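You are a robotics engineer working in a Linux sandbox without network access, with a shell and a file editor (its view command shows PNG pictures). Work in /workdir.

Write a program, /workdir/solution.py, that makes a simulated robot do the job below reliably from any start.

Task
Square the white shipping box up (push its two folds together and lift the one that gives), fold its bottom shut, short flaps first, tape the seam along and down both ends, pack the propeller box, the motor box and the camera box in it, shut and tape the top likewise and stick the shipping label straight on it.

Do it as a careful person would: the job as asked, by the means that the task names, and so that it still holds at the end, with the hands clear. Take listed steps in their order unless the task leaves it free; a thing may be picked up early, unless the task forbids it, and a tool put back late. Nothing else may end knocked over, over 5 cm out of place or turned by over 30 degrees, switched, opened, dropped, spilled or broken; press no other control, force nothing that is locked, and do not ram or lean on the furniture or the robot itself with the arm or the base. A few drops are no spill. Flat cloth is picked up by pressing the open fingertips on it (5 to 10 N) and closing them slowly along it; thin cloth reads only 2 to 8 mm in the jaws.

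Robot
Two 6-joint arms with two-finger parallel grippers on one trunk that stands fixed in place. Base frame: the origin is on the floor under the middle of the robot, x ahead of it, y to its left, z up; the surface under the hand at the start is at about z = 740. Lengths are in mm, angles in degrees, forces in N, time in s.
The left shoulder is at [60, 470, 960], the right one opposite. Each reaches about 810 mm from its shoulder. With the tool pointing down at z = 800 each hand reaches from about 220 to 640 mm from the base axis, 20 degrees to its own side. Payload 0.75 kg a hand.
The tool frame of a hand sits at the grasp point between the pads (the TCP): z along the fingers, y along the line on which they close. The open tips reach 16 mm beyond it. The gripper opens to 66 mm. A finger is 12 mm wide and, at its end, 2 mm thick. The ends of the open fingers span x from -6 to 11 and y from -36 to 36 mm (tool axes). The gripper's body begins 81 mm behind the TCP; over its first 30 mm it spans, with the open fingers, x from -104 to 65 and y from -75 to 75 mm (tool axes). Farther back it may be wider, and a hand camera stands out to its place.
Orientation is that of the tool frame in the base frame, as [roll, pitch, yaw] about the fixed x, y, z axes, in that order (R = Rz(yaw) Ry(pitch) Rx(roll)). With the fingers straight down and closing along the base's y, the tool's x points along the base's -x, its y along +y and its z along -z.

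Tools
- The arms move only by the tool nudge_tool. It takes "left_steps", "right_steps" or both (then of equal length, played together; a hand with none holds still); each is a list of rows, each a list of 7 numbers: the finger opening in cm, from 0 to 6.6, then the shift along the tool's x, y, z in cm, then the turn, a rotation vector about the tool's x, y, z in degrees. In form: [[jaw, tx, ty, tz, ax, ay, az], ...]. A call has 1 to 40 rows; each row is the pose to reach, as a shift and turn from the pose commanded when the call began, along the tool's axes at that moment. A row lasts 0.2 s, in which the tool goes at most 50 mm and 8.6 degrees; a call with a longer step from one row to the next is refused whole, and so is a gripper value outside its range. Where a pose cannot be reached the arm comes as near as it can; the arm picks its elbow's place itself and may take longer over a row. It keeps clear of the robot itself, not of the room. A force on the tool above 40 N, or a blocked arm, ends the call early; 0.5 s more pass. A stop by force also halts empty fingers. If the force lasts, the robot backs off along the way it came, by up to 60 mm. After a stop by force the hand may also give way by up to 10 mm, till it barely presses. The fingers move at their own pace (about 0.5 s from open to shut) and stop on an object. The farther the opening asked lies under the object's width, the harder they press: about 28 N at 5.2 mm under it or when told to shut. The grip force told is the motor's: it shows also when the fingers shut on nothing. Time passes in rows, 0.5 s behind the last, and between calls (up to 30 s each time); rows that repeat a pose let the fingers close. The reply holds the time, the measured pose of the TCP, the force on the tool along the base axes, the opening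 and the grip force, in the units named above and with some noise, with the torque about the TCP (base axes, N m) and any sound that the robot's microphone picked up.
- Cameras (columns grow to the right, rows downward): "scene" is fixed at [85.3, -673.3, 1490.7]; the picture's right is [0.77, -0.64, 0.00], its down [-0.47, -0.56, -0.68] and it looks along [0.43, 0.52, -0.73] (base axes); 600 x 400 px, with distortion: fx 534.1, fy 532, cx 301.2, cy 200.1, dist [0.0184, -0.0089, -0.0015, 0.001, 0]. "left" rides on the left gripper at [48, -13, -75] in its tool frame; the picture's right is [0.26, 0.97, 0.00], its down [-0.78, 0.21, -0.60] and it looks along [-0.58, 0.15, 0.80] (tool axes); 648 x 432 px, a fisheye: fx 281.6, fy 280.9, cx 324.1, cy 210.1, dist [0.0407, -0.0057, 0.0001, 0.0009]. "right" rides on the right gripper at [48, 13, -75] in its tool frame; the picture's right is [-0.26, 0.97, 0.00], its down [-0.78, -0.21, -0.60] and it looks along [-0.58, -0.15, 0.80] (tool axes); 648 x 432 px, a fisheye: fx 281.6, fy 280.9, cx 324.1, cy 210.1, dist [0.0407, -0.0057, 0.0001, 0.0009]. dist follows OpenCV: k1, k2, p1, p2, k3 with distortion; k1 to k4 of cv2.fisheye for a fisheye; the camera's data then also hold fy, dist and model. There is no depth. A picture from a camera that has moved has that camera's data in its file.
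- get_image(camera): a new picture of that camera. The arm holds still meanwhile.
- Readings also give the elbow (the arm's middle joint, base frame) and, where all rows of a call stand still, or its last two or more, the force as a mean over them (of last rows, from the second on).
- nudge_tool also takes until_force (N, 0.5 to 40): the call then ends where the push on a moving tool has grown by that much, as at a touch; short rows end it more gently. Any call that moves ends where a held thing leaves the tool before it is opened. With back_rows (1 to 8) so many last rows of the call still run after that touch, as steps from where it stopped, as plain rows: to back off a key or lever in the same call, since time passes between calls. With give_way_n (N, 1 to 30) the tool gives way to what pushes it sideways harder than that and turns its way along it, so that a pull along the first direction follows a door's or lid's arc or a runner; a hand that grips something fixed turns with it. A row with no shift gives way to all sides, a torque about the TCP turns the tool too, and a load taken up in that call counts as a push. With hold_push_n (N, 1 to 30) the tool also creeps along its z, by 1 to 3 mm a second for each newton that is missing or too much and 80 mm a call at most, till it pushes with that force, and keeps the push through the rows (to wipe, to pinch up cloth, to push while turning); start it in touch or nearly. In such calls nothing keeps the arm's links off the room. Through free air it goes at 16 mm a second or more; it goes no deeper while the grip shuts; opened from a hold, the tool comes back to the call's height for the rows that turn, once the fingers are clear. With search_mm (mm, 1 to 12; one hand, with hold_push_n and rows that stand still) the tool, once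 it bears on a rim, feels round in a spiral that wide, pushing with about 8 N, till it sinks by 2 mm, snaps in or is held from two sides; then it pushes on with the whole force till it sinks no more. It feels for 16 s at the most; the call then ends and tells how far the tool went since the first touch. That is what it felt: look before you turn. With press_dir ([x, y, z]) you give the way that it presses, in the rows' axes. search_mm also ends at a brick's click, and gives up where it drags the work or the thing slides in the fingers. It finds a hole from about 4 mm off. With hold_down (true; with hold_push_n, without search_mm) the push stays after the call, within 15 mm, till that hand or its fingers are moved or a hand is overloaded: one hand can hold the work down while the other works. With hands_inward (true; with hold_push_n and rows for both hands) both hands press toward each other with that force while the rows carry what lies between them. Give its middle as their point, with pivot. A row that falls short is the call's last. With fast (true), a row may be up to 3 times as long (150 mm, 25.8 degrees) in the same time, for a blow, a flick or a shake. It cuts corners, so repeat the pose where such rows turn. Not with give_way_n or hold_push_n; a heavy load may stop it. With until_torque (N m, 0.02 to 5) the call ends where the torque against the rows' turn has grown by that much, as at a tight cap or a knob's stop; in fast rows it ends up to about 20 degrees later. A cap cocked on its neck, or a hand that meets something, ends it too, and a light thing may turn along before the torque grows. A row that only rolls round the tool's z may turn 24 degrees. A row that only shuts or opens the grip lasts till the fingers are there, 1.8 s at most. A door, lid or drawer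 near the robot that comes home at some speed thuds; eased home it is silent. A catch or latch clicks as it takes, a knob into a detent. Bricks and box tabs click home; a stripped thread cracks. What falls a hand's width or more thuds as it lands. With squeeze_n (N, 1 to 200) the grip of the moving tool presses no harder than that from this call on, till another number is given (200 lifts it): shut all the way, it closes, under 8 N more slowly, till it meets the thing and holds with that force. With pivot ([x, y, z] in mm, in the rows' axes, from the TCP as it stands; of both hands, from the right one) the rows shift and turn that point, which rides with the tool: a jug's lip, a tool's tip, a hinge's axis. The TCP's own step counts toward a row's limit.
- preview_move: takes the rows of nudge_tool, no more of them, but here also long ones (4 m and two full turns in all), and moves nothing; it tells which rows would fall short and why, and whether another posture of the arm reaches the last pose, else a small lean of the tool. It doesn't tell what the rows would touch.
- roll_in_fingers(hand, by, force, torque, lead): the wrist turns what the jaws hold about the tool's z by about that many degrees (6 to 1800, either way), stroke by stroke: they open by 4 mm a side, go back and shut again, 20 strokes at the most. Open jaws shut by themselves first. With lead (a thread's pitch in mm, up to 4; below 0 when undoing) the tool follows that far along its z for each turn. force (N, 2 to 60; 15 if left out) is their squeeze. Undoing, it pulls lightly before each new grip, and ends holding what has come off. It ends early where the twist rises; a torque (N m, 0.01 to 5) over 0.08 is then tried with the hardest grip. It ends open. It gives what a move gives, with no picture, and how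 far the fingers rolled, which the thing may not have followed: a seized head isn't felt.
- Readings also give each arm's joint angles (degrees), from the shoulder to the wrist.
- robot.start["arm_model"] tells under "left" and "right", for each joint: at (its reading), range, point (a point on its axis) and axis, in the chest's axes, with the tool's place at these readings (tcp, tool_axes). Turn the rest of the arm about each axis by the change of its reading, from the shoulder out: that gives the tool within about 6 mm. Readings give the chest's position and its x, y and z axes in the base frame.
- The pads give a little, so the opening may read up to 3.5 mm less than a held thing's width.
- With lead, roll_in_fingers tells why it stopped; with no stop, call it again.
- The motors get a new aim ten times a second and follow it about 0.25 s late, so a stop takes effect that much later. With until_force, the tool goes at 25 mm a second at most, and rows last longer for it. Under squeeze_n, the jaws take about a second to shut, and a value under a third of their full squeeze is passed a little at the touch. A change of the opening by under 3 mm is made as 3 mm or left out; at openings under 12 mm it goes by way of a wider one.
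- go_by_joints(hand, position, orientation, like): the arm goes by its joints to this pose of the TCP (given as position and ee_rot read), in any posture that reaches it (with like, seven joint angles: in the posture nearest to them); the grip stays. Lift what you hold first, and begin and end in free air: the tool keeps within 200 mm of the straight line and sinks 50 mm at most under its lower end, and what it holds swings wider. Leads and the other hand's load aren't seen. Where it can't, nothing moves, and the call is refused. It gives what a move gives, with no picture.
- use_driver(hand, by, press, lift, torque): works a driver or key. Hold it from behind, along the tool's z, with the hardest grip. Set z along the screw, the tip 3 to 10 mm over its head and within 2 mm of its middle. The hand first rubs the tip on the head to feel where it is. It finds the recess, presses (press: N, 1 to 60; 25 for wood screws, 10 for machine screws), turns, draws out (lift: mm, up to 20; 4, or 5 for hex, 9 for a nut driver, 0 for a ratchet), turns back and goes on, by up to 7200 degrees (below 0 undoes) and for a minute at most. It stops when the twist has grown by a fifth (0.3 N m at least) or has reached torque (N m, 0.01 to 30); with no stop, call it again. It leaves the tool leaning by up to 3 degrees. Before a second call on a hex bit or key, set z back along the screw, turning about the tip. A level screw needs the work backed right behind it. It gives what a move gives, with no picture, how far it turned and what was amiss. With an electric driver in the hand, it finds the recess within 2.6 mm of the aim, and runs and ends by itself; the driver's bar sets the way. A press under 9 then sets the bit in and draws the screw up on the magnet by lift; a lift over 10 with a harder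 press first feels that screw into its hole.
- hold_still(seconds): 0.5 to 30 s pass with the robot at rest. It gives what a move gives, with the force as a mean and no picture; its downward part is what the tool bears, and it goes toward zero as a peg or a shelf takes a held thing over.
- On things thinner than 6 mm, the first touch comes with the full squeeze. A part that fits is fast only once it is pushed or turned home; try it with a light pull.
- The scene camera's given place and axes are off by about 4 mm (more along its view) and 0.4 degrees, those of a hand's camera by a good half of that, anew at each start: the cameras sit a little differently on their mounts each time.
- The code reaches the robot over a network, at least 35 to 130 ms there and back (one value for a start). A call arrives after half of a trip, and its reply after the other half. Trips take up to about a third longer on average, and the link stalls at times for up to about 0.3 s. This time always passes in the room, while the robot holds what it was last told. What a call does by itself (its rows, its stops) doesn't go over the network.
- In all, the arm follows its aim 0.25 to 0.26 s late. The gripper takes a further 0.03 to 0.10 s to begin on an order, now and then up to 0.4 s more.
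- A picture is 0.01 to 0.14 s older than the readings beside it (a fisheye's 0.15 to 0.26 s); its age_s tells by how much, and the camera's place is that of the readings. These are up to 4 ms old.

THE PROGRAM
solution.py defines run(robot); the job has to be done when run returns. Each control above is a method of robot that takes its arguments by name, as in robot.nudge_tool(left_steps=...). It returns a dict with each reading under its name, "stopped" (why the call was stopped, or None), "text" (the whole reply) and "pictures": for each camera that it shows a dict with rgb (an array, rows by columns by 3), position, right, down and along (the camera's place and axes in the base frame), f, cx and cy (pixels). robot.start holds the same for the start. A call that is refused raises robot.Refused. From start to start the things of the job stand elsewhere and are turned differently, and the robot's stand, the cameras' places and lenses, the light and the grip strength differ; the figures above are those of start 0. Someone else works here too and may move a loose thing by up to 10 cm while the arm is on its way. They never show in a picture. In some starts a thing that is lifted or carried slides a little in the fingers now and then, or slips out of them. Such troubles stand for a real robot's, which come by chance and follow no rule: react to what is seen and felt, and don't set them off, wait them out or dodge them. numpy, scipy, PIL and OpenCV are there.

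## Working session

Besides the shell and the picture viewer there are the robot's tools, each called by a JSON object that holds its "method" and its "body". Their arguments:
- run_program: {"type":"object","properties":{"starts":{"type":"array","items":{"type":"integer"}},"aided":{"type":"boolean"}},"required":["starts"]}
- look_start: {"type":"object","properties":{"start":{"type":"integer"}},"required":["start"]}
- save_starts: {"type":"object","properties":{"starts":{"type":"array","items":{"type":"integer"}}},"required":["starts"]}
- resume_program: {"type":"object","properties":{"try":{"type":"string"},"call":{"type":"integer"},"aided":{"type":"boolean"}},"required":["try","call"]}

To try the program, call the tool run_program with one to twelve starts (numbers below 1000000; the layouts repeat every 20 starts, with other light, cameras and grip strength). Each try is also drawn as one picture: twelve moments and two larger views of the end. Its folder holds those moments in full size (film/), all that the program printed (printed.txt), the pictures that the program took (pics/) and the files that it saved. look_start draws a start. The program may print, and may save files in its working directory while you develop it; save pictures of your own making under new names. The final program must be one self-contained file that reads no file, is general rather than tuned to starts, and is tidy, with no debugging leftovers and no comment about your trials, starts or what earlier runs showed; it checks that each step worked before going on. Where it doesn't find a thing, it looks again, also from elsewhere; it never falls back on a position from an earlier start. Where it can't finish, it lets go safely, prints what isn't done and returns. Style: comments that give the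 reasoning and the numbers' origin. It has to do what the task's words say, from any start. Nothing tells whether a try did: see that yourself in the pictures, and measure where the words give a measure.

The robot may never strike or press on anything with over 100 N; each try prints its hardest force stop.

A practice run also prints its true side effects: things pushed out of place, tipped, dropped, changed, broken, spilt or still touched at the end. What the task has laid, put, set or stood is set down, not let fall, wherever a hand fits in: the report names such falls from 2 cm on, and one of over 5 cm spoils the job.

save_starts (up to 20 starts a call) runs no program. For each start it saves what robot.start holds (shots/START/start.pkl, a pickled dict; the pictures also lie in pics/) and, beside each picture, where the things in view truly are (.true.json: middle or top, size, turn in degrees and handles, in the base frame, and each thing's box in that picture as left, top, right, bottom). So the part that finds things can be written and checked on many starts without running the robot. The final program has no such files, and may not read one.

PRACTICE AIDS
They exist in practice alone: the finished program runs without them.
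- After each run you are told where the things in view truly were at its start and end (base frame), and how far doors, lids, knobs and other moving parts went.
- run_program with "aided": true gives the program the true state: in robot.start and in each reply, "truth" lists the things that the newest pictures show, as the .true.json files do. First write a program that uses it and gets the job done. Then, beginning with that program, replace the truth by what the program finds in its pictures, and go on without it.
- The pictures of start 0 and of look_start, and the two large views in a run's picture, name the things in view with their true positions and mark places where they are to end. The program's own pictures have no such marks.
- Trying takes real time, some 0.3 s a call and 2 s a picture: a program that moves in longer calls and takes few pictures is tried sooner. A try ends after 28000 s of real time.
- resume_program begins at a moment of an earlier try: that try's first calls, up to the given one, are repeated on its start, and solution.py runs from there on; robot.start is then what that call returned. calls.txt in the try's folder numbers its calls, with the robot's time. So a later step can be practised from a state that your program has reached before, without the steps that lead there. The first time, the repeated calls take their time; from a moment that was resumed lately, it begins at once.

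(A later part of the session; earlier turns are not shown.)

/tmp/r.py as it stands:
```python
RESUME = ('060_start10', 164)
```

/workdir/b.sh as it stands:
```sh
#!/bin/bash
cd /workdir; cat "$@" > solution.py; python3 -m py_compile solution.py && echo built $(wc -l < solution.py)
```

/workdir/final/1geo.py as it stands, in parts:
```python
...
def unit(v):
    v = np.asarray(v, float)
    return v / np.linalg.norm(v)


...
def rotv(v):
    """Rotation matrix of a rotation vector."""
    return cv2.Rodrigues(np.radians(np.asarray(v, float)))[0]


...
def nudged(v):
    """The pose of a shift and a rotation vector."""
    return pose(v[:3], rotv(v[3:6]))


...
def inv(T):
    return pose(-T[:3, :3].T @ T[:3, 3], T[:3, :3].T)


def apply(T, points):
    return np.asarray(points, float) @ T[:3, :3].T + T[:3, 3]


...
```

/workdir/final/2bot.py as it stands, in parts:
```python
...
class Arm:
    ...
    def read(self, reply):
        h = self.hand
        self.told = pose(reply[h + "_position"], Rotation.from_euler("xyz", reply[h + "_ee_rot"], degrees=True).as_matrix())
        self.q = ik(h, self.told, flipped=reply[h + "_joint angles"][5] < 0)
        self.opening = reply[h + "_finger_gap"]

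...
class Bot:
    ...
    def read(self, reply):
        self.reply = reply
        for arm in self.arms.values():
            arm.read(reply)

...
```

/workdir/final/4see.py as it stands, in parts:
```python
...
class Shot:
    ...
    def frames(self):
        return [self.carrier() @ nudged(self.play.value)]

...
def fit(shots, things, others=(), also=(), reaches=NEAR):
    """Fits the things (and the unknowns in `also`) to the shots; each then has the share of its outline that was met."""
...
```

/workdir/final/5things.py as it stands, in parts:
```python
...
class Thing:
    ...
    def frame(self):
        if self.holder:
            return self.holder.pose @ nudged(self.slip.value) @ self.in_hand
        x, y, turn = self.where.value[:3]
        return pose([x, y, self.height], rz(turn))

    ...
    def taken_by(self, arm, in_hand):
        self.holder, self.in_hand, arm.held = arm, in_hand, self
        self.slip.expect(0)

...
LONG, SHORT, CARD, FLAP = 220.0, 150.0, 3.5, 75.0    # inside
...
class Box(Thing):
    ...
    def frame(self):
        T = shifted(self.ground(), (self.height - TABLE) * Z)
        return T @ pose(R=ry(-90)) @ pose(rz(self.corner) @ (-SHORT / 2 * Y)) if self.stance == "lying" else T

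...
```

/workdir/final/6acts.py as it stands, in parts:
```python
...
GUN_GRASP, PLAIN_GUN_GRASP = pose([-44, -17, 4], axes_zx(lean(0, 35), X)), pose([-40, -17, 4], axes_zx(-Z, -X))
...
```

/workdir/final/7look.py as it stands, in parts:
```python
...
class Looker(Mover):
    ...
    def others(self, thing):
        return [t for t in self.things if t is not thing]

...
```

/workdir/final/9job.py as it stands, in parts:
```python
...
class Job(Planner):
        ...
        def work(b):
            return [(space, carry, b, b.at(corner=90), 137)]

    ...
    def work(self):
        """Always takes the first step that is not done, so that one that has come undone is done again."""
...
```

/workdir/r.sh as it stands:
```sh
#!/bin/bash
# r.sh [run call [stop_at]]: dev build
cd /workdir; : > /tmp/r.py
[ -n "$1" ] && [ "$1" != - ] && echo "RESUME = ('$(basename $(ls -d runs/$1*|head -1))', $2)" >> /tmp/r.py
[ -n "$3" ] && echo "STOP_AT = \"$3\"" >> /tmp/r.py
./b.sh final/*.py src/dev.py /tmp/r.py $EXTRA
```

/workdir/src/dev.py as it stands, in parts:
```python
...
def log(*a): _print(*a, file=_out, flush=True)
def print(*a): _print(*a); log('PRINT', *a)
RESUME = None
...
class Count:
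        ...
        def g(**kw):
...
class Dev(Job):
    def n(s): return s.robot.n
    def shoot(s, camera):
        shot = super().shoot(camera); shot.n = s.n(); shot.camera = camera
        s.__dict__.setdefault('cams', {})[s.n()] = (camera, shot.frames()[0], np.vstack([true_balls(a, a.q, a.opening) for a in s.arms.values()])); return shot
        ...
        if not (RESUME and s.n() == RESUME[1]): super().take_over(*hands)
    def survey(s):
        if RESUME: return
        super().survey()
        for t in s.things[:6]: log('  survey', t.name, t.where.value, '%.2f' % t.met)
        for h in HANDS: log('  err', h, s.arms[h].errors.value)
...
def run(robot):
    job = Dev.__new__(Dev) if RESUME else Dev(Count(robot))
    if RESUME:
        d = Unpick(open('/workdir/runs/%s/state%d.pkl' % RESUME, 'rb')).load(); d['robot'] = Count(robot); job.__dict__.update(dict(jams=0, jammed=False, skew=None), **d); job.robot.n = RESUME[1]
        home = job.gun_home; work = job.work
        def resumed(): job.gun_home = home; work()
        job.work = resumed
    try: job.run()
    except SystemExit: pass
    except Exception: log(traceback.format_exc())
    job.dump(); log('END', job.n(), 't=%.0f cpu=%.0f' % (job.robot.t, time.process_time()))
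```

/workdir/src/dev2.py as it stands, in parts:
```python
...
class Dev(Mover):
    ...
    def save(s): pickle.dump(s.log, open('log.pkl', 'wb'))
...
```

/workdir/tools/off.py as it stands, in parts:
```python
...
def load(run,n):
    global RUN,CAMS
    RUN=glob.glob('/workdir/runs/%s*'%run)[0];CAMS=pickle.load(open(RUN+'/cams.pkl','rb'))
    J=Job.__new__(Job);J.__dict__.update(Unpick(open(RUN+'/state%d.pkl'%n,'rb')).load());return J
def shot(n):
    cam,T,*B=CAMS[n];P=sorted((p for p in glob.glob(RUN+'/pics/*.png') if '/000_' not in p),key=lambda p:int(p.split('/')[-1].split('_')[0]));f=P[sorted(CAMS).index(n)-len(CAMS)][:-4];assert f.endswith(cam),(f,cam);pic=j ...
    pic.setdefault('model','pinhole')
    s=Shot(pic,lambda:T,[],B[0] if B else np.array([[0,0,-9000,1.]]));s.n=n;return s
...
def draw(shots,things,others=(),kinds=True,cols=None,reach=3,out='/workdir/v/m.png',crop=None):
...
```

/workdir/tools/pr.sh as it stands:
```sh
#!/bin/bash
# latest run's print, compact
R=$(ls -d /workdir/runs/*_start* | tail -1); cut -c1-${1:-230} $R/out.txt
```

{"method": "resume_program", "body": {"try": "060_start10", "call": 164, "aided": true}}

```text
start 10: the program ran to its end; ended at 261 s after 0 calls; force stops 0; side effects: none; picture: runs/062_start10/film.png
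truly, at the start (base frame, mm): white shipping box middle [383.0, -180.0, 742.0], turned -90.0 degrees; propeller box middle [393.0, 55.0, 755.0], turned -88.0 degrees; white shipping box inside top [338.0, -180.0, 818.0], turned -90.0 degrees; motor box middle [300.0, 5.0, 760.0], turned -86.0 degrees; camera box middle [284.0, 125.0, 757.0], turned -41.0 degrees; shipping label middle [515.0, 85.0, 815.0], turned -90.0 degrees; white shipping box back wall middle [383.0, -330.0, 751.0], turned to 178.0 degrees (shut 90.0, open 0.0); white shipping box back bottom flap middle [294.0, -330.0, 751.0], turned to 0.0 degrees (shut 90.0, open 0.0); white shipping box back top flap middle [472.0, -330.0, 751.0], turned to 0.0 degrees (shut 90.0, open 0.0); white shipping box left wall middle [383.0, -145.0, 748.0], turned to 2.0 degrees (shut 90.0, open 0.0); white shipping box front bottom flap middle [294.0, -180.0, 742.0], turned to 0.0 degrees (shut 90.0, open 0.0); white shipping box front top flap middle [472.0, -180.0, 742.0], turned to 0.0 degrees (shut 90.0, open 0.0); white shipping box left bottom flap middle [298.0, -145.0, 748.0], turned to 0.0 degrees (shut 90.0, open 0.0); white shipping box left top flap middle [468.0, -145.0, 748.0], turned to 0.0 degrees (shut 90.0, open 0.0); blue tape gun middle [419.0, -566.0, 769.0], turned 10.0 degrees; label feeder middle [541.0, 85.0, 777.0], turned -90.0 degrees
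truly, at the end (base frame, mm): white shipping box middle [405.0, -145.0, 742.0], turned -72.0 degrees; propeller box middle [315.0, 284.0, 755.0], turned 1.0 degrees; white shipping box inside top [362.0, -159.0, 818.0], turned -72.0 degrees; motor box middle [452.0, 283.0, 760.0], turned 0.0 degrees; camera box middle [284.0, 125.0, 757.0], turned -41.0 degrees; shipping label middle [515.0, 85.0, 815.0], turned -90.0 degrees; white shipping box back wall middle [442.0, -261.0, 833.0], turned to 144.2 degrees (shut 90.0, open 0.0); white shipping box left wall middle [389.0, -97.0, 789.0], turned to 35.8 degrees (shut 90.0, open 0.0); white shipping box left top flap middle [470.0, -71.0, 789.0], turned to 0.0 degrees (shut 90.0, open 0.0); white shipping box back bottom flap middle [357.0, -288.0, 833.0], turned to 0.0 degrees (shut 90.0, open 0.0); white shipping box back top flap middle [527.0, -234.0, 833.0], turned to 0.0 degrees (shut 90.0, open 0.0); white shipping box right wall middle [457.0, -309.0, 786.0], turned to 35.8 degrees (shut 90.0, open 0.0); white shipping box left bottom flap middle [309.0, -123.0, 789.0], turned to 0.0 degrees (shut 90.0, open 0.0); white shipping box right bottom flap middle [376.0, -335.0, 786.0], turned to -0.0 degrees (shut 90.0, open 0.0); white shipping box right top flap middle [538.0, -283.0, 786.0], turned to -0.0 degrees (shut 90.0, open 0.0); label feeder middle [541.0, 85.0, 777.0], turned -90.0 degrees
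truly, parts that move: white shipping box back wall turns from 90 (shut) to 0 (open) degrees: 178 at the start, 144.2 to 178 on the way, 144.2 at the end; white shipping box back bottom flap turns from 90 (shut) to 0 (open) degrees: 0 at the start, 0 to 0 on the way, 0 at the end; white shipping box back top flap turns from 90 (shut) to 0 (open) degrees: 0 at the start, 0 to 0 on the way, 0 at the end; white shipping box left wall turns from 90 (shut) to 0 (open) degrees: 2 at the start, 2 to 35.8 on the way, 35.8 at the end; white shipping box front bottom flap turns from 90 (shut) to 0 (open) degrees: 0 at the start, 0 to 0 on the way, 0 at the end; white shipping box front top flap turns from 90 (shut) to 0 (open) degrees: 0 at the start, 0 to 0 on the way, 0 at the end; white shipping box left bottom flap turns from 90 (shut) to 0 (open) degrees: 0 at the start, 0 to 0 on the way, 0 at the end; white shipping box left top flap turns from 90 (shut) to 0 (open) degrees: 0 at the start, 0 to 0 on the way, 0 at the end
```

```bash
cd /workdir; tools/pr.sh 260
```

```text
Traceback (most recent call last):
  File "solution.py", line 2222, in run
    try: job.run()
         ~~~~~~~^^
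  File "solution.py", line 2118, in run
    self.work()
    ~~~~~~~~~^^
  File "solution.py", line 2220, in resumed
    def resumed(): job.gun_home = home; work()
                                        ~~~~^^
  File "solution.py", line 2111, in work
    self.attempt(name, act)
    ~~~~~~~~~~~~^^^^^^^^^^^
  File "solution.py", line 2203, in attempt
    with open('state%d.pkl' % s.n(), 'wb') as f: Pick(f).dump(s.__dict__)
                                                 ~~~~~~~~~~~~^^^^^^^^^^^^
AttributeError: Can't get local object 'run.<locals>.resumed'

END 164 t=0 cpu=0
```

```bash
cd /workdir; python3 - <<'E'
s=open('src/dev.py').read()
s=s.replace('''        home = job.gun_home; work = job.work
        def resumed(): job.gun_home = home; work()
        job.work = resumed
''','''        Dev.home = job.gun_home
''')
s=s.replace("    def survey(s):","    def work(s):\n        if RESUME: s.gun_home = s.home\n        super().work()\n    def survey(s):")
open('src/dev.py','w').write(s)
E
./r.sh 060 164
```

```text
built 2227
```

{"method": "resume_program", "body": {"try": "060_start10", "call": 164, "aided": true}}

```text
start 10: the program ran to its end; ended at 1158 s after 465 calls; force stops 0; side effects: none; picture: runs/063_start10/film.png
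truly, at the start (base frame, mm): white shipping box middle [383.0, -180.0, 742.0], turned -90.0 degrees; propeller box middle [393.0, 55.0, 755.0], turned -88.0 degrees; white shipping box inside top [338.0, -180.0, 818.0], turned -90.0 degrees; motor box middle [300.0, 5.0, 760.0], turned -86.0 degrees; camera box middle [284.0, 125.0, 757.0], turned -41.0 degrees; shipping label middle [515.0, 85.0, 815.0], turned -90.0 degrees; white shipping box back wall middle [383.0, -330.0, 751.0], turned to 178.0 degrees (shut 90.0, open 0.0); white shipping box back bottom flap middle [294.0, -330.0, 751.0], turned to 0.0 degrees (shut 90.0, open 0.0); white shipping box back top flap middle [472.0, -330.0, 751.0], turned to 0.0 degrees (shut 90.0, open 0.0); white shipping box left wall middle [383.0, -145.0, 748.0], turned to 2.0 degrees (shut 90.0, open 0.0); white shipping box front bottom flap middle [294.0, -180.0, 742.0], turned to 0.0 degrees (shut 90.0, open 0.0); white shipping box front top flap middle [472.0, -180.0, 742.0], turned to 0.0 degrees (shut 90.0, open 0.0); white shipping box left bottom flap middle [298.0, -145.0, 748.0], turned to 0.0 degrees (shut 90.0, open 0.0); white shipping box left top flap middle [468.0, -145.0, 748.0], turned to 0.0 degrees (shut 90.0, open 0.0); blue tape gun middle [419.0, -566.0, 769.0], turned 10.0 degrees; label feeder middle [541.0, 85.0, 777.0], turned -90.0 degrees
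truly, at the end (base frame, mm): white shipping box middle [311.0, -115.0, 866.0], turned -42.0 degrees; propeller box middle [315.0, 284.0, 755.0], turned 1.0 degrees; white shipping box inside top [363.0, -58.0, 911.0], turned -42.0 degrees; motor box middle [452.0, 283.0, 760.0], turned 0.0 degrees; camera box middle [392.0, 202.0, 757.0], turned 1.0 degrees; shipping label middle [515.0, 85.0, 815.0], turned -90.0 degrees; green clip-in battery middle [380.0, 447.0, 754.0], turned -90.0 degrees; blue tape gun middle [408.0, -697.0, 769.0], turned 20.0 degrees; white shipping box front bottom flap middle [337.0, -87.0, 917.0], turned to 90.2 degrees (shut 90.0, open 0.0); white shipping box right bottom flap middle [421.0, -109.0, 913.0], turned to 90.0 degrees (shut 90.0, open 0.0); white shipping box right wall middle [448.0, -136.0, 866.0], turned to 87.4 degrees (shut 90.0, open 0.0); red trainer propeller middle [531.0, 500.0, 750.0], turned 0.0 degrees; white shipping box left wall middle [283.0, 15.0, 866.0], turned to 87.4 degrees (shut 90.0, open 0.0); white shipping box left bottom flap middle [310.0, -12.0, 913.0], turned to 90.0 degrees (shut 90.0, open 0.0)
truly, parts that move: white shipping box back wall turns from 90 (shut) to 0 (open) degrees: 178 at the start, 49.4 to 178 on the way, 92.6 at the end; white shipping box back bottom flap turns from 90 (shut) to 0 (open) degrees: 0 at the start, -1.3 to 90.3 on the way, 90.3 at the end; white shipping box back top flap turns from 90 (shut) to 0 (open) degrees: 0 at the start, -2.8 to 1.2 on the way, -0.6 at the end; white shipping box left wall turns from 90 (shut) to 0 (open) degrees: 2 at the start, 2 to 130.6 on the way, 87.4 at the end; white shipping box front bottom flap turns from 90 (shut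) to 0 (open) degrees: 0 at the start, 0 to 90.4 on the way, 90.2 at the end; white shipping box front top flap turns from 90 (shut) to 0 (open) degrees: 0 at the start, 0 to 4.4 on the way, 2 at the end; white shipping box left bottom flap turns from 90 (shut) to 0 (open) degrees: 0 at the start, -0.1 to 150.1 on the way, 90 at the end; white shipping box left top flap turns from 90 (shut) to 0 (open) degrees: 0 at the start, 0 to 0 on the way, 0 at the end
Giving up: could not tape the bottom. Not done: tape the bottom; turn the box over; bend the long top flaps out; pack the propeller box; pack the motor box; pack the camera box; fold the top's short flaps; fold the top's long flaps; tape the top; stick the label on; put the tape gun back.
```

```bash
cd /workdir; tools/pr.sh 260
```

```text
STEP 164 stand the box bottom up t=0 cpu=0
  164 stand_up shippi room 21 (1,) [333.  -87.   10.   46.7]
   179 look on flaps [326.1 -93.2  10.3  47.5] fl [-1. -1.  1. -0.] met 0.73 | off [-3.1 -1.5 -0.5] yaw -79.0 tilt 90 BB=0 BT=0 BW=132 FB=1 LB=0 LT=0 LW=48 RB=-0 RT=-0 RW=48 ['0.72', '0.73', '0.11', '0.11']
STEP 179 square the box t=296 cpu=2
  179 carry shippi room 24 ((0, 0),) [326.1 -93.2  10.3  90. ]
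   198 look on flaps [326.7 -92.5  10.8  89.9] fl [-1. -0.  2.  2.] met 0.67 | off [-2.7 -2.7 -0.5] yaw -79.0 tilt 90 BB=0 BW=91 FB=-0 FT=1 LB=0 LT=0 LW=89 RB=0 RT=-0 RW=89 ['0.66', '0.66', '0.67']
STEP 198 fold the bottom's short flaps t=334 cpu=2
  198 pick camera room 8 ()
   202 arrive camera box [280.4 122.5 757. ] -41.4 met 0.71 | off [-3.6 -2.5  0. ] yaw -41.0 tilt 0
   212 hold camera box [280.6 120.5 757.3] -41.4 met 0.86 | off [-3.4 -3.5 -0.7] yaw -41.0 tilt 0 grasp moved [ 0.5  0.3 -0.4] [ 0.   0.8 -0.2] gap 46.8
  213 put camera room 19 ()
   214 hold camera box [277.8 121.6 836.1] -41.8 met 0.58 | off [-3.2 -3.4 -0.9] yaw -41.0 tilt 1 grasp moved [ 0.  -0.  -0.4] [ 0.1 -0.1  0. ] gap 46.8
   216 hold camera box [389.3 199.6 828.1] -0.2 met 0.87 | off [-2.7 -3.4 -0.9] yaw 0.0 tilt 1 grasp moved [0.  0.3 0.5] [ 0.2  0.1 -0.2] gap 46.8
  222 carry shippi room 21 ((0, 0),) [360.  -45.   48.   89.9]
   239 look on flaps [359.4 -46.3  49.   88.1] fl [-0. -0.  1. -1.] met 0.76 | off [-3.8 -1.6 -0.5] yaw -41.0 tilt 90 BB=0 BW=92 FB=-0 FT=1 LB=-0 LT=0 LW=88 RB=1 RT=-0 RW=88 ['0.76', '0.13']
  239 crease shippi room 28 ((12, 12),)
  call 249 STOP stopped in row 2 (left hand): the held thing left the tool; the commanded pose is now the measured o []
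   260 look on flaps [357.6 -46.2  47.8  86.8] fl [86. 86.  1.  2.] met 0.77 | off [-4.  -2.2 -0.5] yaw -42.0 tilt 90 BB=0 BW=93 FB=-0 FT=0 LB=96 LT=0 LW=87 RB=96 RT=-0 RW=87 ['0.77', '0.73', '0.74', '0.71', '0.62']
STEP 260 fold the bottom's long flaps t=430 cpu=5
  260 fold shippi room 38 ((35, 35),)
   276 look on flaps [356.7 -47.7  48.   87.4] fl [86. 86. 45. 46.] met 0.78 | off [-3.2 -2.4 -0.5] yaw -42.0 tilt 90 BB=48 BW=93 FB=48 FT=1 LB=93 LT=0 LW=87 RB=91 RT=-0 RW=87 ['0.78', '0.62', '0.72', '0.54', '0.54']
STEP 276 tape the bottom t=454 cpu=6
  276 pick tape g room 48 ()
   280 arrive tape gun [ 399.  -698.2  769. ] 22.2 met -1.00 | off [-6.  -1.2  0. ] yaw 21.0 tilt 0
   285 hold tape gun [ 399.8 -697.   768.9] 22.4 met 0.35 | off [-4.2 -1.  -0.1] yaw 20.0 tilt 0 grasp moved [0. 0. 0.] [0. 0. 0.] gap 22.0
  286 tape shippi room 27 (55, 25)
   287 hold tape gun [ 398.1 -695.6  846.3] 22.6 met 0.35 | off [-3.9 -2.6  1.3] yaw 23.0 tilt 3 grasp moved [0. 0. 0.] [0. 0. 0.] gap 21.6
   297 hold tape gun [ 526.3 -198.   984.6] 120.5 met 0.42 | off [-2.7 -6.  -4.4] yaw 122.0 tilt 93 grasp moved [ 0.4 -0.5 -0.6] [-0.9  2.8  2.3] gap 21.6
    heard 304:rip, rip 308:rip, rip 312:rip, rip, rip, rip, rip 313:rip 325:snap
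  326 put tape g room 42 ()
   327 hold tape gun [ 258.3   39.6 1175.3] -42.1 met 0.37 | off [ 0.3 -5.4  1.3] yaw -42.0 tilt 90 grasp moved [0. 0. 0.] [0. 0. 0.] gap 21.6
   330 hold tape gun [ 398.6 -699.   839.2] 21.6 met 0.37 | off [-6.4 -2.  -0.8] yaw 19.0 tilt 0 grasp moved [0. 0. 0.] [0. 0. 0.] gap 21.6
   342 look on flaps [356.7 -49.6  48.1  87.2] fl [90. 90. 90. 89.] met 0.72 | off [-3.2 -1.2 -0.5] yaw -42.0 tilt 90 BB=90 BT=-0 BW=93 FB=90 FT=2 LB=90 LT=0 LW=87 RB=90 RT=-0 RW=87 ['0.72', '0.63']
    share 5 54 1.00
    share 5 14 0.00
    share 5 14 1.00
STEP 342 tape the bottom t=590 cpu=8
  342 pick tape g room 48 ()
   346 arrive tape gun [ 398.8 -698.6  769. ] 20.3 met 0.37 | off [-6.2 -1.6  0. ] yaw 19.0 tilt 0
   354 hold tape gun [ 399.2 -697.8  769.1] 20.1 met 0.34 | off [-5.8 -1.8  0.1] yaw 19.0 tilt 0 grasp moved [0. 0. 0.] [0. 0. 0.] gap 22.0
  355 tape shippi room 28 (55, 25)
   356 hold tape gun [ 398.5 -698.2  847.8] 20.4 met 0.33 | off [-4.5 -2.2  1.8] yaw 20.0 tilt 3 grasp moved [0. 0. 0.] [0. 0. 0.] gap 21.6
   369 hold tape gun [ 527.4 -199.1  983.7] 120.8 met 0.41 | off [-2.6 -6.1 -4.3] yaw 121.0 tilt 93 grasp moved [ 0.7  0.  -1.9] [-1.1  2.9  1.8] gap 21.6
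    heard 375:rip, rip 379:rip, rip 380:rip 383:rip, rip, rip, rip, rip 384:rip 396:snap
  397 put tape g room 43 ()
   398 hold tape gun [ 258.5   39.8 1174.8] -41.3 met 0.34 | off [ 0.5 -5.2  0.8] yaw -41.0 tilt 90 grasp moved [0. 0. 0.] [0. 0. 0.] gap 21.6
   401 hold tape gun [ 397.3 -697.5  837.5] 21.7 met 0.37 | off [-6.7 -1.5 -2.5] yaw 19.0 tilt 0 grasp moved [0. 0. 0.] [0. 0. 0.] gap 21.6
   413 look on flaps [358.1 -53.   47.7  87.5] fl [90. 90. 89. 89.] met 0.67 | off [-2.9 -2.6 -0.5] yaw -42.0 tilt 90 BB=90 BT=-0 BW=93 FB=90 FT=2 LB=90 LT=0 LW=87 RB=90 RT=-0 RW=87 ['0.66', '0.67']
    share 5 54 1.00
    share 5 14 0.00
    share 5 14 1.00
STEP 413 tape the bottom t=730 cpu=9
  413 pick tape g room 47 ()
   417 arrive tape gun [ 400.  -699.2  769. ] 20.8 met 0.37 | off [-6.  -1.2  0. ] yaw 19.0 tilt 0
   425 hold tape gun [ 400.7 -697.9  769.2] 20.6 met 0.33 | off [-4.3 -0.9  0.2] yaw 19.0 tilt 0 grasp moved [0. 0. 0.] [0. 0. 0.] gap 22.0
  426 tape shippi room 28 (55, 25)
   427 hold tape gun [ 399.2 -698.7  847.5] 20.8 met 0.33 | off [-3.8 -1.7  1.5] yaw 21.0 tilt 3 grasp moved [0. 0. 0.] [0. 0. 0.] gap 21.6
   436 hold tape gun [ 526.3 -204.6  983.8] 121.0 met 0.46 | off [-3.7 -6.6 -4.2] yaw 123.0 tilt 93 grasp moved [ 0.2 -0.4 -0.3] [-0.6  2.8  2.4] gap 21.6
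    heard 441:rip, rip 445:rip, rip 449:rip, rip, rip, rip, rip 450:rip 462:snap
  463 put tape g room 44 ()
   464 hold tape gun [ 259.9   34.9 1174.6] -42.5 met 0.40 | off [-1.1 -6.1  0.6] yaw -42.0 tilt 90 grasp moved [0. 0. 0.] [0. 0. 0.] gap 21.6
   467 hold tape gun [ 398.4 -699.4  837.3] 21.5 met 0.33 | off [-6.6 -1.4 -0.7] yaw 19.0 tilt 1 grasp moved [0. 0. 0.] [0. 0. 0.] gap 21.6
   481 look on flaps [359.2 -56.2  47.4  87.5] fl [90. 90. 90. 89.] met 0.67 | off [-3.1 -1.5 -0.5] yaw -42.0 tilt 90 BB=90 BT=-1 BW=93 FB=90 FT=2 LB=90 LT=0 LW=87 RB=90 RT=-0 RW=87 ['0.67', '0.66']
    share 5 54 1.00
    share 5 14 0.00
    share 5 14 1.00
STEP 481 tape the bottom t=868 cpu=11
  481 pick tape g room 47 ()
   486 arrive tape gun [ 398.5 -699.6  769. ] 20.8 met 0.33 | off [-5.5 -0.6  0. ] yaw 20.0 tilt 0
   494 hold tape gun [ 398.7 -698.9  769.1] 20.6 met 0.34 | off [-5.3 -1.9  0.1] yaw 19.0 tilt 0 grasp moved [0. 0. 0.] [0. 0. 0.] gap 22.0
  495 tape shippi room 28 (55, 25)
   496 hold tape gun [ 395.8 -699.1  846.6] 20.8 met 0.34 | off [-4.2 -2.1  1.6] yaw 21.0 tilt 3 grasp moved [0. 0. 0.] [0. 0. 0.] gap 21.6
   506 hold tape gun [ 524.6 -206.2  977.2] 119.2 met 0.41 | off [-4.4 -6.2 -3.8] yaw 122.0 tilt 93 grasp moved [-6.5 -1.2 -4.1] [-0.7  2.9  2.7] gap 21.6
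    heard 515:rip, rip 519:rip, rip 523:rip, rip, rip, rip, rip 524:rip 536:snap
  537 put tape g room 42 ()
   538 hold tape gun [ 261.4   33.3 1173.4] -45.0 met 0.42 | off [-0.6 -5.7 -0.6] yaw -44.0 tilt 90 grasp moved [-0.5 -0.2 -1.7] [-0.4 -0.8 -0.4] gap 21.6
   541 hold tape gun [ 397.8 -699.8  837.8] 21.7 met 0.37 | off [-5.2 -1.8 -0.2] yaw 19.0 tilt 0 grasp moved [0. 0. 0.] [0. 0. 0.] gap 21.6
   554 look on flaps [360.5 -59.1  47.4  87.5] fl [90. 90. 89. 89.] met 0.69 | off [-2.8 -2.4 -0.5] yaw -42.0 tilt 90 BB=90 BT=-1 BW=93 FB=90 FT=2 LB=90 LT=0 LW=87 RB=90 RT=-0 RW=87 ['0.69', '0.66']
    share 5 54 1.00
    share 5 14 0.00
    share 5 14 1.00
STEP 554 tape the bottom t=1010 cpu=12
  554 pick tape g room 46 ()
   558 arrive tape gun [ 397.8 -698.9  769. ] 20.4 met 0.37 | off [-6.2 -0.9  0. ] yaw 19.0 tilt 0
   565 hold tape gun [ 399.  -698.8  769.1] 20.1 met 0.34 | off [-4.  -1.8  0.1] yaw 19.0 tilt 0 grasp moved [0. 0. 0.] [0. 0. 0.] gap 22.0
  566 tape shippi room 28 (55, 25)
   567 hold tape gun [ 396.  -695.8  847.1] 20.5 met 0.35 | off [-3.  -1.8  1.1] yaw 20.0 tilt 2 grasp moved [0. 0. 0.] [0. 0. 0.] gap 21.6
   580 hold tape gun [ 527.7 -209.8  984.9] 125.2 met 0.45 | off [-3.3 -6.8 -4.1] yaw 129.0 tilt 92 grasp moved [ 1.1  0.4 -0.2] [-0.6  2.2  1.3] gap 21.6
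    heard 585:rip, rip 589:rip 593:rip, rip, rip, rip, rip 594:rip 606:snap
  607 put tape g room 46 ()
   608 hold tape gun [ 264.6   30.3 1174. ] -43.4 met 0.37 | off [-1.4 -5.7  3. ] yaw -45.0 tilt 89 grasp moved [0. 0. 0.] [0. 0. 0.] gap 21.6
   611 hold tape gun [ 397.5 -698.8  836.5] 21.7 met 0.33 | off [-8.5 -2.8 -0.5] yaw 20.0 tilt 1 grasp moved [0. 0. 0.] [0. 0. 0.] gap 21.6
   626 look on flaps [362.2 -62.7  47.3  87.7] fl [90. 90. 89. 89.] met 0.66 | off [-3.  -2.  -0.5] yaw -42.0 tilt 90 BB=90 BT=-1 BW=93 FB=90 FT=2 LB=90 LT=0 LW=87 RB=90 RT=-0 RW=87 ['0.66', '0.65']
    share 5 54 1.00
    share 5 14 0.00
    share 5 14 1.00
PRINT Giving up: could not tape the bottom. Not done: tape the bottom; turn the box over; bend the long top flaps out; pack the propeller box; pack the motor box; pack the camera box; fold the top's short flaps; fold the top's long flaps; tape the top; stick t
END 629 t=1158 cpu=13
```

```bash
cd /workdir; cat > /tmp/o1.py <<'E'
exec(open('/workdir/tools/off.py').read())
J=load('063',342);S=[shot(n) for n in (297,340,341,342)]
draw(S,[J.box],J.others(J.box),kinds=False,cols=2)
E
python3 /tmp/o1.py; cat src/e40.py | head -60
```

```text
def run(robot):
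    F = pose([332, -22, 0], rz(46.5)); zt = 843; b, G, rep = tapesetup(robot, ('052_start10', 464), F, zt); H0 = grasp(-44, 4, 35)
    b.things['room'][2] = block([-260, 0, 1300], 0, [150, 200, 1000]); R = F[:3, :3]
    def go(y, z, pitch, f, step=5, **kw):
        b.move(right=G(y, z, pitch), step=step, turn=3, push={'right': R @ vec(0, *f)}, keep_trim=True, **kw)
        print(b.n, (y, z), 'F', R.T @ b.reply['right_force'], near(b, 'right'))
        if not DRY: rep('')
    b.move(left=shifted(b.left.goal, [0, 0, 25]), step=8); b.left.jaw = 30
    K2 = lambda z: F @ tipx([62, -10, zt+z], lean(180, 48), X, -2)
    b.travel('left', K2(40)); b.move(left=K2(3.5), step=8, push={'left': -20*Z})
    go(90, 13, 52, (2, -7), 6); go(104, 13, 55, (2, -7), 3); go(112, 12, 55, (2, -7), 2); go(120, 9, 55, (1, -7), 2); go(126, 3, 55, (0, -6), 2); go(127, -3, 55, (-2, -4), 2)
    go(124, -8, 55, (-7, -2), 2); go(124, -28, 55, (-7, -3), 4); go(124, -53, 55, (-7, -3), 4); b.mark('down')
    go(134, -53, 55, (0, 0)); go(134, -43, 55, (0, 0), 2); go(134, -20, 55, (0, 0), 3); go(134, 30, 45, (0, 0), 5); go(134, 70, 30, (0, 0), 8); go(134, 110, 20, (0, 0), 10); b.look(); b.save()
```

View /workdir/v/m.png

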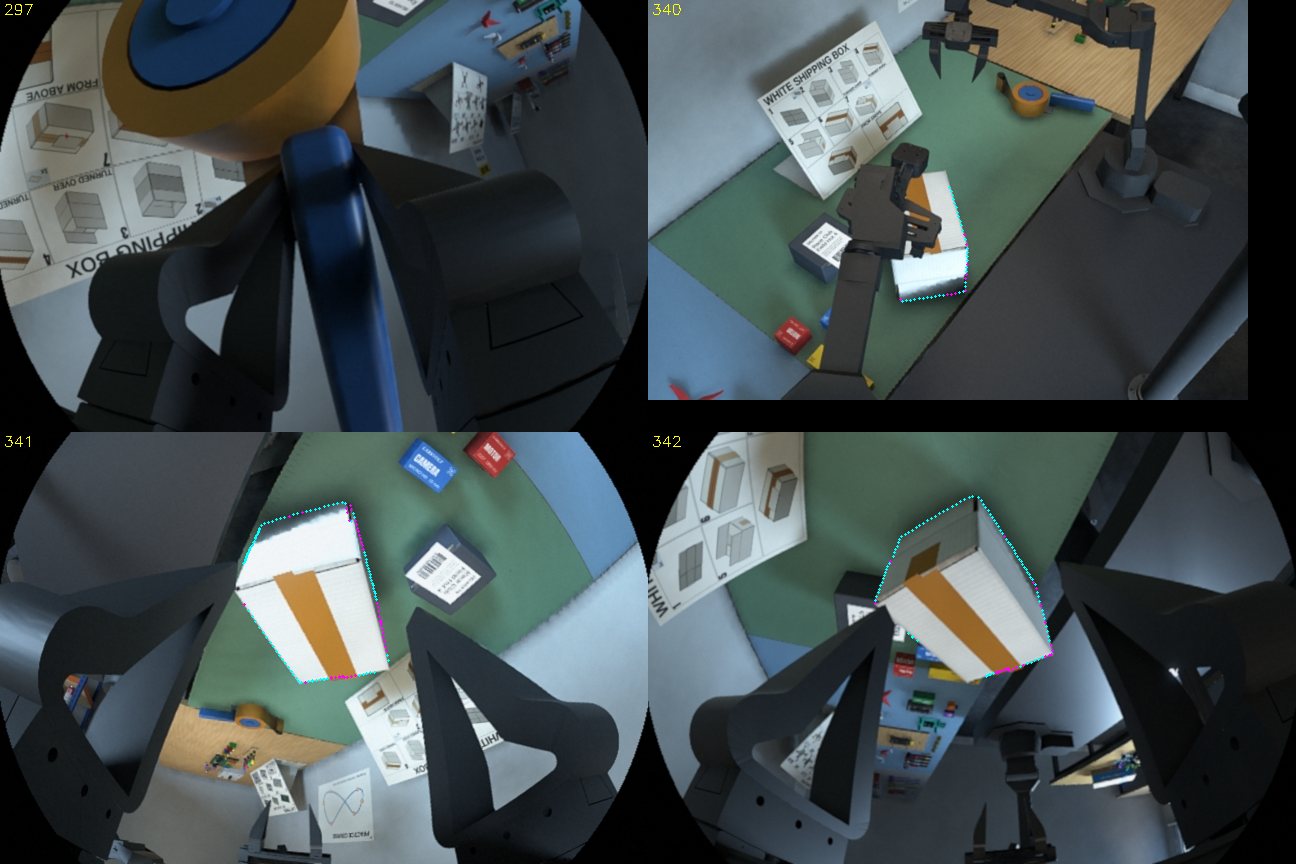

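```bash
cd /workdir; cat > src/trace.py <<'E'
TRACE = {}
_move = Dev.move
def _tmove(s, *a, **k):
    _move(s, *a, **k)
    if s.gun.holder and 'right' in k:
        rim = s.box.rim(); G = inv(rim) @ s.gun.frame(); p = apply(G, s.gun.tip)
        if abs(p[0]) < 30 and p[1] > TRACE.get('from', -999) and p[2] < 60:
            arm = s.arms['right']; goal = apply(inv(rim) @ arm.goal @ s.gun.in_hand, s.gun.tip); F = rim[:3, :3].T @ s.reply['right_force']
            s.shoot('scene'); t = s.robot.truth; g = t['blue tape gun']; b = t['white shipping box']
            if 'off' not in TRACE:
                W = [T @ [CARD / 2, 0, 0, 1] for T in s.box.frames()[6::3]]; TRACE['off'] = min((w[:3] - b['centre'] for w in W), key=np.linalg.norm); TRACE['b'] = np.array(b['centre'])
            c, hd = (apply(inv(rim), np.array(x) + TRACE['off']) for x in (g['centre'], g['handles'][0]))
            n0 = G[:3, :3] @ unit([93.4, 17.3, 0]); w = np.cross(n0, unit(c - hd)); R = rotv(np.degrees(w)) @ G[:3, :3]
            log('    ', s.n(), 'goal', goal, 'read', p, 'true', c + R @ s.gun.tip, 'twist', np.degrees(w), 'F', F.round(), 'box', (rim[:3, :3].T @ (b['centre'] - TRACE['b'])).round(), b['tilt'], 'fresh' * (g['n'] == s.n()), *s.robot.heard); s.robot.heard = []
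Dev.move = _tmove
_attempt = Dev.attempt
def _once(s, name, act):
    _attempt(s, name, act)
    if TRACE.get('once', True): raise SystemExit
Dev.attempt = _once
E
EXTRA=src/trace.py ./r.sh 063 276
```

```text
built 2247
```

{"method": "resume_program", "body": {"try": "063_start10", "call": 276, "aided": true}}

```text
start 10: the program ran to its end; ended at 589 s after 82 calls; force stops 0; side effects: none; picture: runs/064_start10/film.png
truly, at the start (base frame, mm): white shipping box middle [383.0, -180.0, 742.0], turned -90.0 degrees; propeller box middle [393.0, 55.0, 755.0], turned -88.0 degrees; white shipping box inside top [338.0, -180.0, 818.0], turned -90.0 degrees; motor box middle [300.0, 5.0, 760.0], turned -86.0 degrees; camera box middle [284.0, 125.0, 757.0], turned -41.0 degrees; shipping label middle [515.0, 85.0, 815.0], turned -90.0 degrees; white shipping box back wall middle [383.0, -330.0, 751.0], turned to 178.0 degrees (shut 90.0, open 0.0); white shipping box back bottom flap middle [294.0, -330.0, 751.0], turned to 0.0 degrees (shut 90.0, open 0.0); white shipping box back top flap middle [472.0, -330.0, 751.0], turned to 0.0 degrees (shut 90.0, open 0.0); white shipping box left wall middle [383.0, -145.0, 748.0], turned to 2.0 degrees (shut 90.0, open 0.0); white shipping box front bottom flap middle [294.0, -180.0, 742.0], turned to 0.0 degrees (shut 90.0, open 0.0); white shipping box front top flap middle [472.0, -180.0, 742.0], turned to 0.0 degrees (shut 90.0, open 0.0); white shipping box left bottom flap middle [298.0, -145.0, 748.0], turned to 0.0 degrees (shut 90.0, open 0.0); white shipping box left top flap middle [468.0, -145.0, 748.0], turned to 0.0 degrees (shut 90.0, open 0.0); blue tape gun middle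 [419.0, -566.0, 769.0], turned 10.0 degrees; label feeder middle [541.0, 85.0, 777.0], turned -90.0 degrees
truly, at the end (base frame, mm): white shipping box middle [305.0, -103.0, 866.0], turned -42.0 degrees; propeller box middle [315.0, 284.0, 755.0], turned 1.0 degrees; white shipping box inside top [356.0, -46.0, 911.0], turned -42.0 degrees; motor box middle [452.0, 283.0, 760.0], turned 0.0 degrees; camera box middle [393.0, 202.0, 757.0], turned 1.0 degrees; shipping label middle [515.0, 85.0, 815.0], turned -90.0 degrees; nose camera middle [281.0, 480.0, 750.0], turned -90.0 degrees; green clip-in battery middle [380.0, 447.0, 754.0], turned -90.0 degrees; blue tape gun middle [491.0, -659.0, 769.0], turned 23.0 degrees; purple flight controller middle [280.0, 550.0, 745.0], turned -90.0 degrees; top plate middle [383.0, 540.0, 747.0], turned -90.0 degrees; speed controller deck middle [325.0, 660.0, 752.0], turned -90.0 degrees; red trainer propeller middle [531.0, 500.0, 750.0], turned 0.0 degrees; white shipping box left wall middle [276.0, 26.0, 866.0], turned to 87.4 degrees (shut 90.0, open 0.0); white shipping box left bottom flap middle [303.0, 0.0, 913.0], turned to 90.0 degrees (shut 90.0, open 0.0)
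truly, parts that move: white shipping box back wall turns from 90 (shut) to 0 (open) degrees: 178 at the start, 49.1 to 178 on the way, 92.6 at the end; white shipping box back bottom flap turns from 90 (shut) to 0 (open) degrees: 0 at the start, -1.3 to 90.4 on the way, 90.3 at the end; white shipping box back top flap turns from 90 (shut) to 0 (open) degrees: 0 at the start, -1.3 to 1.1 on the way, -0.9 at the end; white shipping box left wall turns from 90 (shut) to 0 (open) degrees: 2 at the start, 2 to 130.9 on the way, 87.4 at the end; white shipping box front bottom flap turns from 90 (shut) to 0 (open) degrees: 0 at the start, 0 to 90.4 on the way, 90.2 at the end; white shipping box front top flap turns from 90 (shut) to 0 (open) degrees: 0 at the start, 0 to 2.3 on the way, 1.9 at the end; white shipping box left bottom flap turns from 90 (shut) to 0 (open) degrees: 0 at the start, -0.2 to 150 on the way, 90 at the end; white shipping box left top flap turns from 90 (shut) to 0 (open) degrees: 0 at the start, 0 to 0 on the way, 0 at the end
While trying to tape the bottom: the tape gun has left the fingers.
```

```bash
cd /workdir; tools/pr.sh 260; cut -c1-200 runs/056_start10/out.txt | head -50
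```

```text
STEP 276 tape the bottom t=0 cpu=0
  276 pick tape g room 48 ()
   280 arrive tape gun [ 398.3 -699.3  769. ] 21.6 met -1.00 | off [-6.7 -2.3  0. ] yaw 21.0 tilt 0
   285 hold tape gun [ 399.  -699.4  769.5] 21.6 met 0.33 | off [-6.  -2.4  0.5] yaw 21.0 tilt 0 grasp moved [0. 0. 0.] [0. 0. 0.] gap 21.6
  286 tape shippi room 27 (55, 25)
   287 hold tape gun [ 397.  -696.6  847.5] 21.8 met 0.34 | off [-5.  -2.6  1.5] yaw 21.0 tilt 1 grasp moved [0. 0. 0.] [0. 0. 0.] gap 21.6
   297 hold tape gun [ 525.9 -197.9  983.5] 134.6 met 0.44 | off [-3.1 -5.9 -3.5] yaw 130.0 tilt 91 grasp moved [ 0.2 -0.5 -2.1] [-0.3  0.8  2.4] gap 21.6
     299 goal [  -0. -150.  -55.] read [  -2.6 -149.   -57.2] true [   5.1 -139.5  -50.3] twist [ 2.4 -1.  -0. ] F [ -1.   2. -12.] box [0. 0. 0.] 90 fresh
     302 goal [   0. -133.  -55.] read [   0.  -134.   -55.6] true [   6.4 -126.5  -49.5] twist [ 2.  -0.5  0. ] F [12. -8. -4.] box [0. 0. 0.] 90 fresh
     304 goal [   0. -122.  -55.] read [   1.1 -125.   -56.3] true [   8.4 -126.9  -55.1] twist [-1.4 -0.9  0. ] F [ 13. -12.  -2.] box [-1. -1.  0.] 90 fresh
     306 goal [   0. -122.   -0.] read [   2.2 -118.2    8.9] true [  10.1 -119.    11.5] twist [-1.4 -1.1  0.1] F [ -0.  -5. -10.] box [-1. -1.  0.] 90 fresh 305:rip, rip
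     308 goal [   0.  -122.4    8. ] read [   1.5 -117.8    8.6] true [   8.9 -119.6   10.9] twist [-1.8 -1.   0.2] F [12. -8. -1.] box [-1. -1.  0.] 90 fresh
     310 goal [   0.  -118.    12.5] read [   0.3 -117.7    7.5] true [   6.7 -119.4   10.1] twist [-1.8 -0.8  0.3] F [13. -6. -1.] box [-1. -1.  0.] 90 fresh
     312 goal [   0. -112.   14.] read [  -2.6 -116.9    7.4] true [   3.3 -117.4   10.6] twist [-1.4 -0.5  0.3] F [13. -5. -0.] box [-1. -1.  0.] 90 fresh
     314 goal [ -0. -65.  14.] read [  0.5 -58.6  14.2] true [  3.3 -54.7  16.5] twist [-0.1  0.3 -0.2] F [-11.  -4.  -4.] box [-1. -1.  0.] 90 fresh 313:rip
     320 goal [-0.  96.  13.7] read [-2.1 98.  14.3] true [  0.  103.5  13.6] twist [ 0.4  0.2 -0.4] F [-11. -14.  -1.] box [-1. -1.  0.] 90 fresh 318:rip, rip, rip, rip, rip 319:rip
     322 goal [  0.  104.   13.7] read [ -2.5 104.8  14.5] true [  1.2 109.   14.6] twist [-0.  -0.1  0.2] F [-11. -15.  -2.] box [-1. -1.  0.] 90 fresh
     324 goal [  0.  112.   12.7] read [ -5.1 123.1   1.9] true [ -3.6 130.8  -2.2] twist [ 1.4  0.1 -0.3] F [-10. -13.  -7.] box [-1. -1.  0.] 90 fresh
     326 goal [  0.  120.    9.7] read [ -4.2 126.5  -3.7] true [ -2.9 134.3  -7.2] twist [ 1.5  0.3 -0.7] F [-14. -17.  -8.] box [-1. -1.  0.] 90 fresh
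     328 goal [  0.  126.    3.7] read [ -3.3 130.8  -6.9] true [ -1.8 139.2 -10.2] twist [ 1.7  0.2 -0.4] F [-14. -18.  -7.] box [-1. -1.  0.] 90 fresh
     330 goal [ -0.  127.   -2.3] read [ -2.2 131.3 -10.4] true [ -1.2 139.9 -14.2] twist [ 1.9  0.3 -0.6] F [2. 4. 1.] box [-1. -1.  0.] 90 fresh
     332 goal [  0.  124.   -7.3] read [  1.3 120.8 -13.2] true [  3.9 129.3 -18. ] twist [ 2.2 -0.  -0.1] F [15. 21. -3.] box [-1. -1.  0.] 90 fresh
     334 goal [ -0. 124. -53.] read [ -0.6 120.8 -58.5] true [  1.3 130.4 -63.9] twist [ 2.7  0.1 -0.3] F [3. 5. 0.] box [-1. -1.  0.] 90 fresh
     336 goal [  0. 134. -53.] read [ -1.4 134.9 -55.5] true [  0.5 144.8 -61.2] twist [ 2.6  0.1 -0.3] F [-13. -17.  -4.] box [-1. -1.  0.] 90 fresh
     338 goal [ -0. 134. -20.] read [ -0.1 136.3 -23.7] true [  2.2 145.  -29. ] twist [ 2.4  0.1 -0.2] F [  0.  -0. -11.] box [-1. -1.  0.] 90 fresh
     340 goal [ -0. 134.  30.] read [ -1.1 135.4  27.3] true [  0.2 144.5  24.3] twist [ 1.9  0.3 -0.5] F [ -1.   1. -10.] box [-1. -1.  0.] 90 fresh
    heard 342:snap
  343 put tape g room 43 ()
   344 hold tape gun [ 258.    41.4 1174.9] -40.8 met 0.37 | off [ 0.  -5.6  0.9] yaw -41.0 tilt 90 grasp moved [0. 0. 0.] [0. 0. 0.] gap 21.6
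  call 346 STOP stopped in row 16 (right hand): the held thing left the tool; the commanded pose is now the measured []
    heard 346:thud
PRINT While trying to tape the bottom: the tape gun has left the fingers.
   353 look on flaps [355.3 -50.3  47.9  87.4] fl [90. 90. 90. 89.] met 0.72 | off [-3.7 -1.9 -0.5] yaw -42.0 tilt 90 BB=90 BT=-1 BW=93 FB=90 FT=2 LB=90 LT=0 LW=87 RB=90 RT=-0 RW=87 ['0.72', '0.62']
   358 look tape gun [ 484.5 -662.   769. ] 23.6 met -1.00 | off [-6.5 -3.   0. ] yaw 23.0 tilt 0 []
END 358 t=588 cpu=2
call 468 STOP  ['heard: rip, rip, rip, rip, rip, rip']
469 (90, 13) F [-11.  -16.4  -2. ] 
471  grip [-2.2 91.3 13.6] roller [-1.3 88.7 16.1] turn [-0.   0.1  1.1] box None None [90]
call 472 STOP  ['heard: rip']
472 (104, 13) F [-12.5 -18.8  -0.7] 
474  grip [ -2.  105.   13.9] roller [ -0.8 103.4  14.9] turn [-0.1  0.3  0.7] box None None [90]
475 (112, 12) F [-12.9 -18.1   0.9] 
477  grip [ -3.2 115.7  13.4] roller [ -2.3 115.5  14.9] turn [-0.1  0.3  0.6] box None None [90]
478 (120, 9) F [-14.6 -19.4  -4.6] room:23(b29)
480  grip [ -5.7 129.1  -1.4] roller [ -3.7 128.3  -1.4] turn [-0.1  0.4 -0. ] box None None [90]
481 (126, 3) F [-14.6 -21.1  -5.3] room:20(b29)
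483  grip [ -5.2 129.5  -6.8] roller [ -2.3 129.6  -7.4] turn [-0.1  0.7 -0.3] box None None [90]
484 (127, -3) F [-15.2 -20.4  -3.6] room:18(b29)
486  grip [ -2.8 130.9  -9.5] roller [ -0.7 131.  -11.4] turn [-0.1  0.6 -0.5] box None None [90]
487 (124, -8) F [15.3 26.  -5.6] room:21(b29)
489  grip [ -1.4 125.2 -13.5] roller [  1.3 128.5 -17.4] turn [-0.1  0.7 -1.8] box None None [90]
call 490 STOP  ['heard: rip']
490 (124, -28) F [ 1.8  7.4 -0.2] room:12(b30)
492  grip [ -1.9 125.1 -32. ] roller [  1.  128.5 -36.4] turn [-0.1  0.7 -1.8] box None None [90]
call 493 STOP  ['heard: rip, snap, rip']
493 (124, -53) F [-2.4  1.8 -0.7] room:1(b30)
495  grip [ -1.2 123.9 -56.7] roller [  1.5 129.4 -61.9] turn [-0.1  0.7 -2.4] box None None [90]
MARK 495 down
496 (134, -53) F [-14.4 -21.3  -2.1] room:-7(b30)
498  grip [ -1.3 134.4 -53.2] roller [  1.1 139.1 -58.9] turn [-0.1  0.7 -2.5] box None None [90]
499 (134, -43) F [17.8 23.7 -7.7] room:1(b30)
501  grip [ -0.8 137.5 -38.7] roller [  3.2 142.8 -43.9] turn [-0.2  1.2 -2.4] box None None [90]
502 (134, -20) F [13.7 18.8 -6.7] room:10(b29)
504  grip [ -2.5 136.7 -18.5] roller [ -0.4 141.7 -24. ] turn [-0.1  0.6 -2.6] box None None [90]
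505 (134, 30) F [16.9 21.4 -3. ] 
507  grip [ -1.1 136.   30.4] roller [  3.  142.3  25.2] turn [-0.2  1.1 -2.7] box None None [90]
call 508 STOP  ['heard: snap']
508 (134, 70) F [14.8 16.9 -0.1] 
510  grip [ -0.7 133.3  70.9] roller [  2.5 140.9  67.6] turn [-0.1  0.8 -2.8] box None None [90]
511 (134, 110) F [14.8 15.5  2.2] 
513  grip [ -0.8 135.  111.7] roller [  1.5 144.1 110.2] turn [-0.1  0.4 -3. ] box None None [90]
```

```bash
cd /workdir; cat > /tmp/o1.py <<'E'
exec(open('/workdir/tools/off.py').read())
J=load('063',276);g=J.gun
class A: pass
out=[]
for n in (285,297):
    s=shot(n);a=A();a.pose=s.frames()[0]@inv(J.mounts['right']@nudged(J.seats['right'].value));g.taken_by(a,inv(GUN_GRASP));fit([s],[g]);print(g.slip.value,g.slip.doubt,g.met)
    draw([s],[g]);out.append(np.array(Image.open('/workdir/v/m.png')))
Image.fromarray(np.vstack(out)).save('/workdir/v/m.png')
E
python3 /tmp/o1.py
```

```text
[ 0.3 -0.1 -1.8 -1.1 -0.9 -0.1] [0.9 0.7 1.7 1.2 0.6 0.3] 0.3467741935483871
[-0.4  0.5  0.6  0.9 -2.8 -2.3] [0.8 0.7 0.9 0.5 0.4 0.3] 0.4180327868852459
```

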